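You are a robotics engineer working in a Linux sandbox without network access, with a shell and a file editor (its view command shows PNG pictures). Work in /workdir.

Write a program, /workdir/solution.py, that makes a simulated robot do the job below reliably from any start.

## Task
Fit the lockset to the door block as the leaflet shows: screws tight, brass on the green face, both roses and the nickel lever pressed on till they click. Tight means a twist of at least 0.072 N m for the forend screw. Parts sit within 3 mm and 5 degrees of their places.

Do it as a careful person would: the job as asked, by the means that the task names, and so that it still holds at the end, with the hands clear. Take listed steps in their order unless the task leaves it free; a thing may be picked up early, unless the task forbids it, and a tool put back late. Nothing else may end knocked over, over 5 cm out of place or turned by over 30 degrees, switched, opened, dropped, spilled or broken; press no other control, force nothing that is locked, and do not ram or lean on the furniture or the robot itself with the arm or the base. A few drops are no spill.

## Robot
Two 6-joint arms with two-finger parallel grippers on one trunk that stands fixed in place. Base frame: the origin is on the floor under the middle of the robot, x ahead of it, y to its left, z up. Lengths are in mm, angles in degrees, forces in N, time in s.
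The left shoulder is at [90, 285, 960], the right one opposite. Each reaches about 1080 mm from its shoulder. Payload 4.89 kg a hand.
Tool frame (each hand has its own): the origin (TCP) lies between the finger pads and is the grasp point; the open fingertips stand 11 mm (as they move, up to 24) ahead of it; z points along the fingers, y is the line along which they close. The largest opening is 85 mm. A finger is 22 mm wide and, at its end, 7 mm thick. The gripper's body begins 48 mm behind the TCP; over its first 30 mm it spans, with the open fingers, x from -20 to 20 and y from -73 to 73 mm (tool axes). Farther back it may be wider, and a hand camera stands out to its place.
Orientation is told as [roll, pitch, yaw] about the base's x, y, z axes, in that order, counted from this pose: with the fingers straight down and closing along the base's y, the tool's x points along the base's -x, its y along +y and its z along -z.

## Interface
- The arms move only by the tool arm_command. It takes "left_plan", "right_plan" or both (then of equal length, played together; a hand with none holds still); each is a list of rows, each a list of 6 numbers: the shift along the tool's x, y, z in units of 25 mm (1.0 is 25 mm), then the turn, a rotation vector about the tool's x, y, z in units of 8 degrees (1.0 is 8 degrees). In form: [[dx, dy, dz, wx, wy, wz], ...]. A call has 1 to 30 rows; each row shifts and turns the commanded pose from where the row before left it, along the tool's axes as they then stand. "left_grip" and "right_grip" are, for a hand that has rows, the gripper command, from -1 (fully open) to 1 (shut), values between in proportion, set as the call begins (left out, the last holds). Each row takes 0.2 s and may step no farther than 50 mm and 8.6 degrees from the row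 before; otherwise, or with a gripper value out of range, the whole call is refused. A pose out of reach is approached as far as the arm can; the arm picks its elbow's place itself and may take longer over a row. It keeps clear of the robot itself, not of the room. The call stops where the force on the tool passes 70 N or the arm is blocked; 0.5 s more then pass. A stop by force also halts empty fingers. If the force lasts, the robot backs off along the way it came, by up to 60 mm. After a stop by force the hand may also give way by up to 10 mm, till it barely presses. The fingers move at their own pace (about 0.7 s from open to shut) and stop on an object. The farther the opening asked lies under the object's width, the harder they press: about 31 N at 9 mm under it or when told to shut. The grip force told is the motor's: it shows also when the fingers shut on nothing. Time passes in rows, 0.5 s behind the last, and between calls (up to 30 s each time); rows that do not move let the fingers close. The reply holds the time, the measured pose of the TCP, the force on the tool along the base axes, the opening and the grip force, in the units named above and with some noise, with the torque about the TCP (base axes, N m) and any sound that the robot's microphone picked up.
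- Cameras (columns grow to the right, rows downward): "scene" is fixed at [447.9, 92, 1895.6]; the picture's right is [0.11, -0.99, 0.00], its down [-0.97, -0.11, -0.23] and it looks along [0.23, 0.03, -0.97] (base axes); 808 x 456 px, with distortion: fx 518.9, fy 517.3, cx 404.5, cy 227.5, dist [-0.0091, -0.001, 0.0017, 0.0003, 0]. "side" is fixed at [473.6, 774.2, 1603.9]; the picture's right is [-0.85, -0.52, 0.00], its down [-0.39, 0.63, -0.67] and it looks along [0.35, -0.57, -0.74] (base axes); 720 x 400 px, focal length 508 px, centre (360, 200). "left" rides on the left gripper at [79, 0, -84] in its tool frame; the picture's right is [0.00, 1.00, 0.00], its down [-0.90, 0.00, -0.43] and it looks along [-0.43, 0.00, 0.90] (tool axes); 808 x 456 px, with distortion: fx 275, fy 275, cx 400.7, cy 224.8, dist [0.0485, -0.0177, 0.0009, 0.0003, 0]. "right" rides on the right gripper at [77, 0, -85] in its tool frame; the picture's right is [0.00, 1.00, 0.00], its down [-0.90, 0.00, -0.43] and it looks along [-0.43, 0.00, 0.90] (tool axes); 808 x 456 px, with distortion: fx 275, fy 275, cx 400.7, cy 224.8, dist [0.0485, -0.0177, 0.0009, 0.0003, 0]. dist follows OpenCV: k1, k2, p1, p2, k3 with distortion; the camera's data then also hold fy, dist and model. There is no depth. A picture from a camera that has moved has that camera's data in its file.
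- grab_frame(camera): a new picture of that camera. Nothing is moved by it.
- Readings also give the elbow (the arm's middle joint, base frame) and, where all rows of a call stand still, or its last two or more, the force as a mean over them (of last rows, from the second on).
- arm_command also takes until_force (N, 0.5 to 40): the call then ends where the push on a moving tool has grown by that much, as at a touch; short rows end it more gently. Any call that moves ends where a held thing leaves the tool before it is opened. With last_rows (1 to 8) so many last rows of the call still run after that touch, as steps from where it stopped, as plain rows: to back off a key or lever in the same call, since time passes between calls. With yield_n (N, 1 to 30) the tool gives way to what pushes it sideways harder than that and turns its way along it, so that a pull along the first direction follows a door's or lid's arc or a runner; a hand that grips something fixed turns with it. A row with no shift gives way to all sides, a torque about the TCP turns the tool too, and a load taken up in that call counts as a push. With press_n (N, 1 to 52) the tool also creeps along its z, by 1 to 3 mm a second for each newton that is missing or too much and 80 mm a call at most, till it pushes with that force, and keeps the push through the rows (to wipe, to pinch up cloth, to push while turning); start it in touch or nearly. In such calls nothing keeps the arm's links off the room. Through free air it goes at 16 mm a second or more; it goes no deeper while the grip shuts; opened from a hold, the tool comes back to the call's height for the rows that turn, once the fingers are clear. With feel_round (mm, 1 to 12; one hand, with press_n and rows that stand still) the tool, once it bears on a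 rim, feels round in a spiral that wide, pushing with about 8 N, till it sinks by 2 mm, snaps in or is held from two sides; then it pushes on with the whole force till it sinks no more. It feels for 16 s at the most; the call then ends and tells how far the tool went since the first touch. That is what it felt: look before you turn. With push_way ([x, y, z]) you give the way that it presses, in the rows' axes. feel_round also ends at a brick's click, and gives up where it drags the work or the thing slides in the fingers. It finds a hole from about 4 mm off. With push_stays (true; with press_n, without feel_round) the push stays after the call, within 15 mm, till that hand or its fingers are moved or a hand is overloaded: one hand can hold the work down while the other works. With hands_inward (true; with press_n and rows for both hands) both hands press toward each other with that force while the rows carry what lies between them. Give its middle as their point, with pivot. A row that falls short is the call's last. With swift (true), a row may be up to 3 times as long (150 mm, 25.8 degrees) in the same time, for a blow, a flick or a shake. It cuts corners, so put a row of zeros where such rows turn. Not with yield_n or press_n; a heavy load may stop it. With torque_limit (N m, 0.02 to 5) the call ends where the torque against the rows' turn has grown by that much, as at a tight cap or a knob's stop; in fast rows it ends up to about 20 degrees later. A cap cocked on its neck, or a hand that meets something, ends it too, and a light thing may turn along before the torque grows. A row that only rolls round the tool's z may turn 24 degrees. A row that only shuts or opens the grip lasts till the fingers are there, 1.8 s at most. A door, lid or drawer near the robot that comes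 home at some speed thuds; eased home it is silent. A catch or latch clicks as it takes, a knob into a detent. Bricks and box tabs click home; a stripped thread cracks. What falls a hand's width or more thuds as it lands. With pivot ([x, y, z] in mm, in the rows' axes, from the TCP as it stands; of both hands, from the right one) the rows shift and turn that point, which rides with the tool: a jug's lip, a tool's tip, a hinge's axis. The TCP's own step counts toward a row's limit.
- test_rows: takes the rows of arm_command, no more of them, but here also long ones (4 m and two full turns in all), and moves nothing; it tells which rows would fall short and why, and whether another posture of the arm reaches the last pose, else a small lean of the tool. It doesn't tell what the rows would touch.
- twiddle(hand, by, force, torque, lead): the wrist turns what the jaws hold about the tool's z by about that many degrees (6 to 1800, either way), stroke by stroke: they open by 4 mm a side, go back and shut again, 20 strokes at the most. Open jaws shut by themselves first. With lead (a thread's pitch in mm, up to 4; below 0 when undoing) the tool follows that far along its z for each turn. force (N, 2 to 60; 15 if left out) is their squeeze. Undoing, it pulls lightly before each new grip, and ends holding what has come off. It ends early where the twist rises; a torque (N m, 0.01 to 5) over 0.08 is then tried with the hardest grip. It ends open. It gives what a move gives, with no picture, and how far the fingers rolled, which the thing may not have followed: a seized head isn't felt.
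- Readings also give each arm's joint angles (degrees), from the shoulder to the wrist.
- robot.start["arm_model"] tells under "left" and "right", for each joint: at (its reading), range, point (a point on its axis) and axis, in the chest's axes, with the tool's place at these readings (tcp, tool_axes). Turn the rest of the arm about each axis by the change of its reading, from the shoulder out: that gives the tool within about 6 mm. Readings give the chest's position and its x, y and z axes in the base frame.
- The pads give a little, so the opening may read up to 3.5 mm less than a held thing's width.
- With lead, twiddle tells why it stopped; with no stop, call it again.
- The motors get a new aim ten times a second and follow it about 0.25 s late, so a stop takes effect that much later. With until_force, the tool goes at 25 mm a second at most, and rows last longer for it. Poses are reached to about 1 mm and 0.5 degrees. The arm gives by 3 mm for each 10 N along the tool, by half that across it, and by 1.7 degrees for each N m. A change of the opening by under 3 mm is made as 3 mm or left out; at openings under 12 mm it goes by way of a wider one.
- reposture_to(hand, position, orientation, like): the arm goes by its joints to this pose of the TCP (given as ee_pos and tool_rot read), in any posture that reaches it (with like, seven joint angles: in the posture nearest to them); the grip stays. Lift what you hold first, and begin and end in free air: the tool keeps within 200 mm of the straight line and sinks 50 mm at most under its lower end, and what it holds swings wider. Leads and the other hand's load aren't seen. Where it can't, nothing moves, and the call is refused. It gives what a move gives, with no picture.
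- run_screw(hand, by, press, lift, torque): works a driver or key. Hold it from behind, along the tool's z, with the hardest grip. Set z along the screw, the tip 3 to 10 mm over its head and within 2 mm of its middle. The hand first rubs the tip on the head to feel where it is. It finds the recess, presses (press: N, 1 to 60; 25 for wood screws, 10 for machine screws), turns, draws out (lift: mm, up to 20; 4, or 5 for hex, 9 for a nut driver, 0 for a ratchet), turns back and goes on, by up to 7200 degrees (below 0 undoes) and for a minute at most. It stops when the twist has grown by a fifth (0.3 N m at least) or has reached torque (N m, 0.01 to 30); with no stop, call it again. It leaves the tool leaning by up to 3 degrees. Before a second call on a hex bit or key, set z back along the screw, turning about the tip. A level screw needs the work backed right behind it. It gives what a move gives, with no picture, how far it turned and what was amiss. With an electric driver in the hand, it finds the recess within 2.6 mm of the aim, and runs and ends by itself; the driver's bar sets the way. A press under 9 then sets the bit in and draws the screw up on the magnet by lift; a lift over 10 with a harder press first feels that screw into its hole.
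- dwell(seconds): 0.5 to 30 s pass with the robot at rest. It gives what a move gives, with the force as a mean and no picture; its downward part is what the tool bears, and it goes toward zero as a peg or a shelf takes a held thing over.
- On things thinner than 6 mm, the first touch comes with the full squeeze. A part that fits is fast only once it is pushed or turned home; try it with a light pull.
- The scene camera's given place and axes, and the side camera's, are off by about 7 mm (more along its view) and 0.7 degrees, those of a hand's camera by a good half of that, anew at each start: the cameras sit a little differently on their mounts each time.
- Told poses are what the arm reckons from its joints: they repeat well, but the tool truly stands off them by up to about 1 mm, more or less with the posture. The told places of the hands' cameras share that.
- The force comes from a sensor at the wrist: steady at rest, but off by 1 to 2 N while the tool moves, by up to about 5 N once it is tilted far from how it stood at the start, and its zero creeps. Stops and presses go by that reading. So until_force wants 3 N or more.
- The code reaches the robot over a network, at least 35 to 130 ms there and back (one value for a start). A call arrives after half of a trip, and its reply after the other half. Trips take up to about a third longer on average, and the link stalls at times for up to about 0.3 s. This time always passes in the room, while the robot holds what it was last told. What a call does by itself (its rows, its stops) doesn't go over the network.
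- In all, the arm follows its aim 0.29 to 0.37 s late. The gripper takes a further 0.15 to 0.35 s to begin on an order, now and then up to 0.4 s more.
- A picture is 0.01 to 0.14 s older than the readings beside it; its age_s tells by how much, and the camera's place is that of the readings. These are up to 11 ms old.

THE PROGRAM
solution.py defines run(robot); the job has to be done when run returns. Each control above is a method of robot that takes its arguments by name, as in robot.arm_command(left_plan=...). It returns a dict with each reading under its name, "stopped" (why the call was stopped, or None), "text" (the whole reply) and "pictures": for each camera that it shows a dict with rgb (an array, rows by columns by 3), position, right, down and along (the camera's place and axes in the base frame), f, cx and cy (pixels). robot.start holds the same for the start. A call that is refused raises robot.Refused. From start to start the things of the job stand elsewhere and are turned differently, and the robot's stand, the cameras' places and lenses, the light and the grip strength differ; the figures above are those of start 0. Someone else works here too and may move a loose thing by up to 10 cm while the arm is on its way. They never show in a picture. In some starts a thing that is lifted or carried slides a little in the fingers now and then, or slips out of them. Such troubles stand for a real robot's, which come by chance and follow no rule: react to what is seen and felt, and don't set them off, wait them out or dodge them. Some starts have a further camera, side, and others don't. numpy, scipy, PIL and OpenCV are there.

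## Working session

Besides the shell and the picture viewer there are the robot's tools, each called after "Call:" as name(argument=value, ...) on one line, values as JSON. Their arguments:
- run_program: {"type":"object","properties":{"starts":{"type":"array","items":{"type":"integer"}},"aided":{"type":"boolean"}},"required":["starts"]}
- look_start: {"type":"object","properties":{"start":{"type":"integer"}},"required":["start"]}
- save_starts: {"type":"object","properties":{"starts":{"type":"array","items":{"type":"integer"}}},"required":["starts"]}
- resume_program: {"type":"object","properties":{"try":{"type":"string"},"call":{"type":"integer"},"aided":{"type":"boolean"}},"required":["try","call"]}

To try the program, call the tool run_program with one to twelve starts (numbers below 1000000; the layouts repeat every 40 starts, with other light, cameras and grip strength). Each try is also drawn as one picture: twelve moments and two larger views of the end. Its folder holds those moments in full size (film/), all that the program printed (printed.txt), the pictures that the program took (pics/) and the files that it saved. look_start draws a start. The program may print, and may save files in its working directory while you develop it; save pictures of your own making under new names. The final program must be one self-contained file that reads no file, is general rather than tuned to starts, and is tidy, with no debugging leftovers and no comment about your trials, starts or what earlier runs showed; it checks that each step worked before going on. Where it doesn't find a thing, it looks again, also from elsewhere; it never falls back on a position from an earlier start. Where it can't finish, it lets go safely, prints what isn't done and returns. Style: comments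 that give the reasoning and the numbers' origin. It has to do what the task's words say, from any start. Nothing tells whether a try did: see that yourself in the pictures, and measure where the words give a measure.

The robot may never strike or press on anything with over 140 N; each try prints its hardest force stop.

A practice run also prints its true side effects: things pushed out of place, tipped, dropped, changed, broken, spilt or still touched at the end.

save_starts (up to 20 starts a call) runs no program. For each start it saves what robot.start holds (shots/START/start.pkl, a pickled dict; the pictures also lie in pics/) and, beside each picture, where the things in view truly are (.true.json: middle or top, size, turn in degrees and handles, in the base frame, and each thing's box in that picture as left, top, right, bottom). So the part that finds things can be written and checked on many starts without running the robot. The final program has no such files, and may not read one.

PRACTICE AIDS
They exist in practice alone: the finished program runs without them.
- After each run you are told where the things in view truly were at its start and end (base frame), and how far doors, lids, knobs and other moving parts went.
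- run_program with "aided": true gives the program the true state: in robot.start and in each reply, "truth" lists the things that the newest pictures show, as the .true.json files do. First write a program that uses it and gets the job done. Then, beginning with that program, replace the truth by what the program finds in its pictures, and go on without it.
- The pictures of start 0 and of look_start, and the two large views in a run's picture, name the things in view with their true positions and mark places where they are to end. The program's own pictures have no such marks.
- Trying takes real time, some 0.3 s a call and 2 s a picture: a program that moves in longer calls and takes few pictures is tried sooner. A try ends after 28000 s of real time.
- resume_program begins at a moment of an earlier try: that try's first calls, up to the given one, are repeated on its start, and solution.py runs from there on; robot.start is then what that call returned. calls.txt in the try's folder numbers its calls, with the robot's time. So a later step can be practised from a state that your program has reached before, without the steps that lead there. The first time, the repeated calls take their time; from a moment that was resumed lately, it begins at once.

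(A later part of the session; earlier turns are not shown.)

```bash
cd /workdir; ls; ls src; wc -l src/p?_*.py
```

```text
be.sh
build_e.sh
dev
lg
pics
res.sh
runs
shots
solution.py
src
src_bak4
src_bak5
src_bak6
start0
tmp
dev.py
e_0.py
e_1.py
e_10.py
e_11.py
e_1b.py
e_2.py
e_3.py
e_4.py
e_5.py
e_6.py
e_7.py
e_8.py
e_9.py
e_d.py
e_t.py
e_x.py
p0_math.py
p1_arm.py
p2_parts.py
p3_vision.py
p4_motion.py
p5_plan.py
p6_eyes.py
p7_job.py
   155 src/p0_math.py
   134 src/p1_arm.py
   258 src/p2_parts.py
   472 src/p3_vision.py
   187 src/p4_motion.py
   307 src/p5_plan.py
   318 src/p6_eyes.py
   487 src/p7_job.py
  2318 total
```

```bash
cd /workdir; cat src/p7_job.py
```

```text
# ---------------------------------------------------------------------------
# The job.
# ---------------------------------------------------------------------------

# Where a part catches on a rim, the aim is tried again this far off, in case of a steady error.
NUDGES = [(0, 0), (0, 0), (0.7, 0), (-0.7, 0), (0, 0.7), (0, -0.7)]
SNAP_FORCE = 36.0    # the roses snap at about 20 N and the nickel lever at 27 N
HELD_FORCE = 24.0    # what a part can be pushed with before it slides between the pads
SCREW_TORQUE = 0.09  # the 0.072 N m asked for, plus twice the noise of the wrist's sensor
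SCREW_LIMIT = 0.18   # a twist that the thread bears without harm
WRING_FORCE = 50.0   # near the most that press_n gives
HEAD_DEPTH = 3.4     # the head is 4 mm high, and the pads slip off the dome that is its upper half
SCREW_LEAD = 0.7     # an M4 thread
SCREW_CLEAR = 22.0   # from a seated head, the fingertips are then clear of the bolts


@contextlib.contextmanager
def trying(grasp):
    """A grasp that leads to trouble becomes less likely to be chosen again."""
    try:
        yield
    except Trouble:
        grasp.cost += 3
        raise


class Fitter(Eyes):
    """The steps of the job.  Each raises Trouble if it did not work, and leaves things so that it can be tried again."""

    block_was = None   # where the slotted block stood before it was slid aside

    def close_on(self, hand, part, grasp):
        """From just behind a grasp, go in and shut the fingers; come back if that goes amiss."""
        start, tool = self.tool(hand), self.where(part) @ grasp.pose
        self.straight(hand, tool @ shift(0, 0, 10 - BACK))
        if part.shape is SCREW:
            # The pads must reach within a millimetre of the table, so they feel for it.
            self.settle(hand, tool @ shift(0, 0, -8), until_force=6)
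            if self.straight(hand, shift(0, 0, -3) @ tool, 2, until_force=4):
                self.straight(hand, shift(0, 0, 0.5) @ self.tool(hand))
        else:
            self.straight(hand, tool, 5, until_force=7, still=2)
        if apart(self.tool(hand), tool)[0] < 3.5:
            least = 1.5 if part.shape is SCREW and not grasp.fits else grasp.width - 3.5
            if least < self.grip(hand, 0) < grasp.width + 3:
                return
            self.grip(hand, grasp.opening)
        self.straight(hand, start)
        raise Trouble(f"the {hand} hand got no proper hold of the {part.name}")

    def let_go(self, hand, grasp):
        self.grip(hand, grasp.opening)
        self.straight(hand, self.tool(hand) @ shift(0, 0, -BACK))

    def take(self, part, hand, grasp, pose):
        """Take hold of a lying thing.  Returns False if the last look shows it moved, so that a new plan is needed."""
        self.park(OTHER[hand])
        self.move(hand, pose @ grasp.pose @ shift(0, 0, -BACK), grasp.opening)
        part.pose, pictures = pose, [self.snap(hand)]
        self.review(pictures, but=part)
        seen = self.refit(part, pictures)
        if seen.share < FAINTLY:
            part.misses.append(pose)
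            part.lose(pose)
            return False
        part.pose = seen.pose
        distance, angle = apart(pose @ grasp.pose, seen.pose @ grasp.pose)
        if distance > 5 or angle > 8:
            return False
        try:
            self.close_on(hand, part, grasp)
        except Trouble:
            part.misses.append(pose)
            part.lose(pose)
            raise
        part.pose, part.hand, part.grasp, part.misses = None, hand, grasp.but(grasp.pose), []
        return True

    def put(self, part, pose):
        """Lower a held thing to the table at this pose, and let go of it."""
        hand, grasp = part.hand, part.grasp
        self.straight(hand, shift(0, 0, -3) @ pose @ grasp.pose, 4, until_force=4)
        part.pose, part.hand = shift(*(self.where(part) - pose)[:2, 3], 0) @ pose, None
        self.let_go(hand, grasp)

    def lay_down(self, part, regrasp=True):
        """Lay a held part on a free spot; for a regrasp, on one from which it can be taken well."""
        poses = self.places(part)[:12]
        if regrasp:
            poses.sort(key=lambda pose: -self.chain(part, pose)[0])
        self.park(OTHER[part.hand])
        for pose in poses:
            try:
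                self.move(part.hand, shift(0, 0, LIFT / 2) @ pose @ part.grasp.pose)
            except NoWay:
                continue
            return self.put(part, pose)
        raise Trouble(f"there is no place to lay the {part.name} down")

    def hand_over(self, part, taker, grasp, pose):
        giver = part.hand
        self.move(giver, pose @ part.grasp.pose)
        self.gauge(part, [self.snap(giver)])
        if self.agree(part.grasp, grasp):
            self.move(taker, self.where(part) @ grasp.pose @ shift(0, 0, -BACK), grasp.opening)
            self.gauge(part, [self.snap(giver), self.snap(taker)])
            self.close_on(taker, part, grasp)
            given, part.hand, part.grasp = part.grasp, taker, grasp.but(grasp.pose)
            self.let_go(giver, given)

    def stayed(self, part):
        """Whether a part that was lost at its hole has stayed in it."""
        if part.lost_at is None or np.linalg.norm(
                carry(inv(self.door @ part.home), part.lost_at)[:2] - part.shape.middle[:2]) > 15:
            return False
        if part.shape is not SCREW:
            return self.inspect(part) is not None
        hand, seat = self.over_screw(part)
        out = self.feel_head(hand, seat)
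        self.straight(hand, seat @ shift(0, 0, -SCREW_CLEAR))
        if out > 7:   # one that lies across the hole comes to 5 mm
            part.pose, part.fitted = self.door @ part.home @ shift(0, 0, out), True
        return part.fitted

    def fetch(self, part):
        """Get a part into a hand, so held that it can be put home."""
        for _ in range(12):
            if self.where(part) is None and not self.stayed(part):
                self.find(part)
            if part.fitted:
                return
            chain = self.chain(part)[1]
            if not part.hand:
                step = chain[0] if chain else self.any_pick(part)
                with trying(step[1]):
                    taken = self.take(part, *step)
                if taken:
                    self.straight(part.hand, shift(0, 0, LIFT) @ self.tool(part.hand), 12)
            elif not chain:
                self.lay_down(part)
            elif len(chain) > 1:
                with trying(chain[1][1]):
                    self.hand_over(part, *chain[1])
            else:
                return
        raise Trouble(f"the {part.name} could not be taken in a way that lets it be fitted")

    def any_pick(self, part):
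        """The best way to take a part at all, to lay it down where there is more room."""
        picks = self.picks(part, part.grasps + part.nips, part.pose, self.solids(but=part))
        if not picks:
            part.lose(part.pose)
            raise Trouble(f"no hand can get at the {part.name}")
        hand, grasp = max(picks, key=lambda pick: min(picks[pick][0], 14) - pick[1].cost)
        return hand, grasp, picks[hand, grasp][1]

    def present(self, part):
        """Bring a held part before its hole.  Returns the twin of its home that the arm gets to best."""
        ease = self.fit_ease(part.hand, part, part.grasp, self.solids(but=part))
        if ease.max() <= 0:
            raise NoWay(f"the {part.name} is not so held that it can be put home")
        homes = self.homes(part)
        home = homes[np.argmax(ease - [apart(home, self.where(part))[1] / 20 for home in homes])]
        self.move(part.hand, home @ shift(0, 0, part.stroke + AHEAD) @ part.grasp.pose)
        return home

    def aim(self, part):
        """Measure a held part against the door, seen from both hands.  Returns its home as its own arm reckons it."""
        hand, balls = part.hand, part.shape.balls
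        lead = balls[balls[:, 2] - balls[:, 3] < (balls[:, 2] - balls[:, 3]).min() + 3, :3]
        points = np.r_[lead[::1 + len(lead) // 12], balls[::1 + len(balls) // 6, :3]]
        home = self.present(part)
        for _ in range(3):
            # One camera cannot tell how far away a thing is, so the other hand's looks from the side.
            thought = self.where(part)
            sight = unit(carry(thought, points).mean(0) - (self.tool(hand) @ self.lenses[hand])[:3, 3])
            try:
                pictures = [self.look([OTHER[hand]], carry(thought, points), 150, -0.3 * Z,
                                      across=[1.2 * sight, 0.9 * home[:3, 2]], but=part)]
            except NoWay:
                pictures = []
            pictures.append(self.snap(hand))
            correction = [self.register(picture, part) for picture in pictures][-1]
            if not self.gauge(part, pictures, correction):
                raise Trouble(f"the {part.name} cannot be made out in the hand")
            distance, angle = apart(thought, self.where(part))
            self.park(OTHER[hand])
            home = self.present(part)
            if distance < 4 and angle < 4:
                break
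        return inv(correction) @ home

    def push(self, part, home, force):
        """Push a held part along its way home, with this force at most.  Returns how far from home it stays."""
        # The arm gives by 0.3 mm a newton.  A screw only has to stand in its hole: it sinks on by itself.
        end = part.short if part.shape is SCREW else -1 - 0.3 * force
        way = carry(inv(home), self.where(part)[:3, 3])[2] - end
        self.straight(part.hand, shift(-way * home[:3, 2]) @ self.tool(part.hand), 4, until_force=force)
        return carry(inv(home), self.where(part)[:3, 3])[2]

    def insert(self, part):
        """Put a held part into its hole, and let go of it there."""
        hand, snaps, screw = part.hand, self.snaps, part.shape is SCREW
        enough = part.short + (5 if screw else 2)
        for nudge in NUDGES:
            self.stop_backing()
            home = self.aim(part) @ shift(*nudge, 0)
            self.back(part)
            tip = inv(part.grasp.pose) @ shift(0, 0, -24) if screw else None
            self.settle(hand, home @ shift(0, 0, part.stroke) @ part.grasp.pose, tip, until_force=6)
            out = self.push(part, home, 4 if screw else 8)
            # A screw would only tip over between the pads; the others can feel their way in.
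            for _ in range(0 if screw else 3):
                if out > enough:
                    self.press(hand, -home[:3, 2], 12, 4, feel_round=3)
                    before, out = out, self.push(part, home, 8)
                    if out > before - 1.5:
                        break
            if out < enough:
                break
            self.straight(hand, shift(home[:3, 2] * (part.stroke + AHEAD - out)) @ self.tool(hand), 10)
        else:
            raise Trouble(f"the {part.name} does not go in")
        if not screw:
            self.push(part, home, HELD_FORCE if part.short else 14)
            part.fast |= self.snaps > snaps
        part.pose, part.hand, part.fitted = self.door @ part.home @ shift(0, 0, 0 if part.fast else part.short), None, True
        self.let_go(hand, part.grasp)

    def press_on(self, part, hand, force, **options):
        """Press a fitted part toward the door with the fingertips."""
        ease, touch, opening = self.presses(part, hand)
        if ease <= 0:
            raise NoWay(f"the {hand} hand cannot get at the {part.name} to press it")
        home = self.door @ part.home
        out = home[:3, 2]
        self.move(hand, shift(part.pose[:3, 3] - home[:3, 3] + 18 * out) @ touch, opening)
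        self.straight(hand, shift(-4 * out) @ touch, 3, until_force=7)
        self.press(hand, -out, force, **options)

    def draw_back(self, hand, part):
        # A press leaves the commanded pose up to 18 mm deeper than the tool, so the first move falls short.
        away = shift(22 * part.pose[:3, 2]) @ self.tool(hand)
        for _ in range(2):
            self.straight(hand, away)

    def back(self, part):
        """The brass lever sits loose, and must be held against the nickel lever's push."""
        if part.shape is NICKEL_LEVER and not self.backing:
            hand = OTHER[part.fitters[0]]
            self.press_on(self.parts[6], hand, SNAP_FORCE + 4, push_stays=True)
            self.backing = hand

    def stop_backing(self):
        hand, self.backing = self.backing, None
        if hand:
            self.draw_back(hand, self.parts[6])

    def press_home(self, part):
        """Press a fitted part home, and listen for its snap."""
        self.back(part)
        hand = max(part.fitters, key=lambda hand: self.presses(part, hand)[0])
        self.park(OTHER[hand])
        snaps = self.snaps
        self.press_on(part, hand, SNAP_FORCE if part.short else 15)
        part.fast |= self.snaps > snaps
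        self.draw_back(hand, part)

    def over_screw(self, screw):
        """Bring a hand over a screw's hole.  Returns the hand, and its pose with the shut fingertips on the seated head.

        At the end of its reach the hand leans about its closing line, and has the head near the pads' lower corner.
        """
        head = (self.door @ screw.home)[:3, 3]
        for lean in np.arange(0, 10, 0.5):
            ways = []
            for hand in HANDS:
                inward = (ARM_BASE * (1, -1 if hand == "left" else 1, 1) - head) * (X + Y)
                seat = frame(head, -Z, inward) @ turn(Y, -lean) @ shift(-min(2 * lean, 7), 0, -fingertip(0))
                poses = np.r_[self.arc(seat, -8), [seat @ shift(0, 0, -SCREW_CLEAR)]]
                ways.append((leeway(joints_for(hand, poses)).min(), hand, seat))
            ease, hand, seat = max(ways, key=lambda way: way[0])
            if ease > 1:
                self.park(OTHER[hand])
                self.move(hand, seat @ shift(0, 0, -SCREW_CLEAR), 30)
                return hand, inv(self.register(self.snap(hand), screw)) @ seat
        raise NoWay(f"the {screw.name} is out of reach")

    @staticmethod
    def arc(seat, depth):
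        """The tool's poses, 8 degrees apart, in one clockwise stroke about a screw.  A leaning hand makes a short one."""
        lean = math.degrees(math.acos(min(-seat[2, 2], 1)))
        head, half = shift(carry(seat, (min(2 * lean, 7), 0, fingertip(0)))), 72 if lean < 1.2 else 32
        return np.array([head @ turn(Z, angle) @ inv(head) @ seat @ shift(0, 0, depth) for angle in range(half, -half - 1, -8)])

    def feel_head(self, hand, seat):
        """Set the shut fingertips on a screw's head.  Returns how high it stands over its seat: -4 on the bare forend."""
        self.move(hand, seat @ shift(0, 0, -SCREW_CLEAR), 0)
        self.settle(hand, seat @ shift(0, 0, -12), until_force=5)
        self.straight(hand, seat @ shift(0, 0, 4), 2, until_force=4)
        return -carry(inv(seat), self.tool(hand)[:3, 3])[2]

    def wring(self, hand, seat, degrees, torque):
        """Turn a screw by the friction of the fingertips pressed on its head.  Returns whether the twist rose so high.

        That draws on the arm's push, and so may do what a weak grip cannot.
        """
        self.play(hand, [], still=6, press_n=WRING_FORCE, push_stays=True)
        stopped = self.play(hand, line(self.tool(hand), self.tool(hand) @ turn(Z, degrees), 15), still=0,
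                            press_n=WRING_FORCE, torque_limit=torque)
        self.straight(hand, self.tool(hand) @ shift(0, 0, -SCREW_CLEAR))
        self.feel_head(hand, seat)
        return "torque" in str(stopped)

    def ratchet(self, hand, seat, out, degrees, torque, lead=0.0):
        """Turn a screw between the fingers, stroke by stroke.  Returns whether the twist rose so high.

        Its head stands out over its seat by so much at first.
        """
        depth, stopped = HEAD_DEPTH - out, None
        self.straight(hand, seat @ shift(0, 0, -out - 2), opening=15)
        self.settle(hand, seat @ shift(0, 0, depth), until_force=5)
        while degrees > 0 and not stopped:
            arc = self.arc(seat, depth)
            self.straight(hand, arc[0], opening=15)
            if not 7 < self.grip(hand, 0) < 11:
                break
            stopped = self.play(hand, arc[1:], torque_limit=torque)
            self.grip(hand, 15)
            degrees, depth = degrees - 8 * len(arc[1:]), depth + lead * 8 * len(arc[1:]) / 360
        self.straight(hand, self.tool(hand) @ shift(0, 0, -8), opening=15)
        return "torque" in str(stopped)

    def tighten(self, screw):
        """Run a screw in between the fingers until its head is down, and go on until its twist is felt to be enough."""
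        hand, seat = self.over_screw(screw)
        out = self.feel_head(hand, seat)
        for _ in range(8):
            if out < -2 or screw.fast:
                break
            stiff = self.ratchet(hand, seat, out, 800, SCREW_TORQUE, SCREW_LEAD)
            before, out = out, self.feel_head(hand, seat)
            if -2 < out < 1.3 and (stiff or out > before - 0.5):
                # The pads slip at little more than the twist asked for, but each stroke gains a little even so.
                self.ratchet(hand, seat, out, 1400, SCREW_LIMIT)
                screw.fast = self.ratchet(hand, seat, out, 140, SCREW_TORQUE)
                out = self.feel_head(hand, seat)
                if not screw.fast:
                    self.wring(hand, seat, 50, SCREW_LIMIT)
                    screw.fast = self.wring(hand, seat, 8, SCREW_TORQUE)
        self.straight(hand, seat @ shift(0, 0, -SCREW_CLEAR))
        screw.pose = self.door @ screw.home @ shift(0, 0, 0 if screw.fast else out)
        if out < -2:
            screw.lose(screw.pose)
        if not screw.fast:
            raise Trouble(f"the {screw.name} " + ("does not get tight" if screw.fitted else "is not in its hole"))

    def fasten(self, part):
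        """Get a part that sits in the door home and fast, and see that it is."""
        out, most = 0, 2.3 if part in self.parts[6:] else 1.5   # the levers have 1.5 mm of play between them
        for tries in range(4):
            if out > most or not part.fast:
                self.press_home(part)
            self.stop_backing()
            out = self.inspect(part)
            if out is None:
                part.lose(part.pose)
                raise Trouble(f"the {part.name} has not stayed in the door")
            # What is home and does not snap under three full presses has snapped before.
            part.fast |= tries > 1 and out < most - 0.5
            if part.fast and out < most:
                return
        raise Trouble(f"the {part.name} does not go home")

    def locate(self, thing):
        if thing.pose is not None:
            seen = self.refit(thing, [self.look_at(thing, thing.pose)])
            thing.pose = seen.pose
            if seen.share < LIKELY:
                thing.lose(seen.pose)
        if thing.pose is None:
            self.find(thing)

    def slide(self, thing, goals, cost):
        """Slide a thing over the table to one of these poses, barely lifted."""
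        hand, grasp, twin, goal = self.shove(thing, goals, cost / 5)
        if self.take(thing, hand, grasp, thing.pose @ twin):
            self.straight(hand, shift(0, 0, 1.5) @ self.tool(hand))
            self.straight(hand, shift(0, 0, 1.5) @ goal @ twin @ grasp.pose, 6, until_force=15)
            self.put(thing, shift(0, 0, -1.5) @ self.where(thing))
        self.locate(thing)

    def clear_way(self, part):
        """The brass lever's handle hangs down as it goes in, and the empty block may stand in its way."""
        block, sweep = self.furniture[2], self.sweep(part)
        if part.shape is not BRASS_LEVER or part.hand:
            return
        self.locate(block)
        for _ in range(5):
            if gaps(block.shape, block.pose[None], sweep)[0] > 3:
                return
            self.block_was = block.pose if self.block_was is None else self.block_was
            goals, cost = self.near(block.pose, 160, 3000)
            free = gaps(block.shape, goals, sweep) > 7
            self.slide(block, goals[free], cost[free])
        raise Trouble(f"the {block.name} stays in the {part.name}'s way")

    def put_back(self):
        """Slide the block back, unless it is well within the 5 cm and 30 degrees allowed."""
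        block = self.furniture[2]
        for _ in range(4 * (self.block_was is not None)):
            self.locate(block)
            offs = [apart(block.pose, was) for was in self.block_was @ block.shape.twins]
            twin = np.argmin([angle for _, angle in offs])
            if offs[twin][0] < 40 and offs[twin][1] < 20:
                return
            self.slide(block, *self.near(self.block_was @ block.shape.twins[twin], 36, 600))

    def pair_screws(self):
        """The screws are alike: give each the hole that it is taken to more easily."""
        screws = self.parts[1:3]
        if all(screw.pose is not None and not screw.fitted for screw in screws):
            worths = []
            for _ in range(2):
                worths.append(sum(max(self.chain(screw)[0], -20) for screw in screws))
                screws[0].pose, screws[1].pose = screws[1].pose, screws[0].pose
            if worths[1] > worths[0]:
                screws[0].pose, screws[1].pose = screws[1].pose, screws[0].pose

    def fit_part(self, part):
        if part is self.parts[1]:
            self.pair_screws()
        if not part.fitted:
            self.clear_way(part)
            self.fetch(part)
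        if not part.fitted:
            try:
                self.insert(part)
            except Trouble:
                if part.hand:   # after a second failure in one hold, it is taken anew
                    part.grasp.fits, part.grasp.failed = not part.grasp.failed, True
                raise
        if part.shape is not SCREW:
            self.fasten(part)
        elif not part.fast:
            self.tighten(part)

    def persist(self, step, *arguments, tries=6):
        """Try a step until it works.  Returns whether it did."""
        for _ in range(tries):
            try:
                self.stop_backing()
                step(*arguments)
                return True
            except Trouble as trouble:
                print(f"Trouble: {trouble}.")
        return False

    def clear_hands(self):
        for hand in HANDS:
            if self.held(hand):
                self.lay_down(self.held(hand), regrasp=False)
        for hand in HANDS:
            self.park(hand)

    def work(self):
        """Do the job.  Returns the names of the parts that are not done."""
        to_do = list(self.parts)
        if self.persist(self.survey, tries=2):
            # The green face is the left one, so the left hand backs the brass lever.
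            self.parts[7].fitters = ("right",)
            while to_do and self.persist(self.fit_part, to_do[0], tries=12):
                to_do.pop(0)
            self.persist(self.clear_hands, tries=3)
            self.persist(self.put_back, tries=3)
            # Nothing but friction holds the cylinder, and the hands have been at work close by it.
            if not to_do and not self.persist(self.fit_part, self.parts[4]):
                to_do.append(self.parts[4])
        self.persist(self.clear_hands, tries=3)
        return [part.name for part in to_do]


def run(robot):
    left = Fitter(robot).work()
    print("Not done: " + ", ".join(left) + "." if left else "The lockset is fitted.")
```

Call:
resume_program(try="044_start4", call=77, aided=true)

```text
start 4: the program ran to its end; ended at 1286 s after 395 calls; force stops 1, the hardest at 70 N; side effects: none; picture: runs/052_start4/film.png
truly, at the start (base frame, mm): mortise lock middle [866.0, 225.0, 780.0], turned -91.0 degrees; brass lever middle [731.0, 344.0, 729.0], turned 1.0 degrees; thumbturn cylinder middle [769.0, -13.0, 757.0], turned -140.0 degrees; forend screw middle [621.0, 19.0, 723.0], turned -110.0 degrees; forend screw middle [678.0, 180.0, 723.0], turned -161.0 degrees; brass rose middle [889.0, 355.0, 725.0], turned -175.0 degrees; nickel rose middle [601.0, -161.0, 725.0], turned 112.0 degrees; nickel lever middle [771.0, -196.0, 729.0], turned -113.0 degrees
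truly, at the end (base frame, mm): mortise lock middle [770.0, 80.0, 869.0], turned -90.0 degrees; brass lever middle [731.0, 344.0, 729.0], turned 1.0 degrees; thumbturn cylinder middle [769.0, -13.0, 757.0], turned -140.0 degrees; forend screw middle [838.0, 80.0, 892.0], turned 111.0 degrees; forend screw middle [702.0, 80.0, 892.0], turned 117.0 degrees; brass rose middle [889.0, 355.0, 725.0], turned -175.0 degrees; nickel rose middle [601.0, -161.0, 725.0], turned 112.0 degrees; nickel lever middle [771.0, -196.0, 729.0], turned -113.0 degrees
truly, parts that move: way bar (green end pushed in: it drives in; red: o slides from -5 (shut) to 5 (open) mm: 5 at the start, 5 to 5 on the way, 5 at the end; electric cross screwdriver shaft turns from 0 (shut) to 360 (open) degrees: -0 at the start, -0 to -0 on the way, -0 at the end
Trouble: the robot refused arm_command: row 1 steps farther than a row can; nothing moved.
LEFT [] time 1285.9 calls 471 pics 10 cpu 15
OFF ['nickel roseE[199.  214.4 118.8]', 'thumbturn cylinderE[-26.   80.5  86.8]', 'brass roseE[ -88.9 -247.4  118.8]', 'brass leverE[  69.1 -246.9   69.3]', 'nickel leverE[ 29.  216.7  69.3]'] grip 39.4
```

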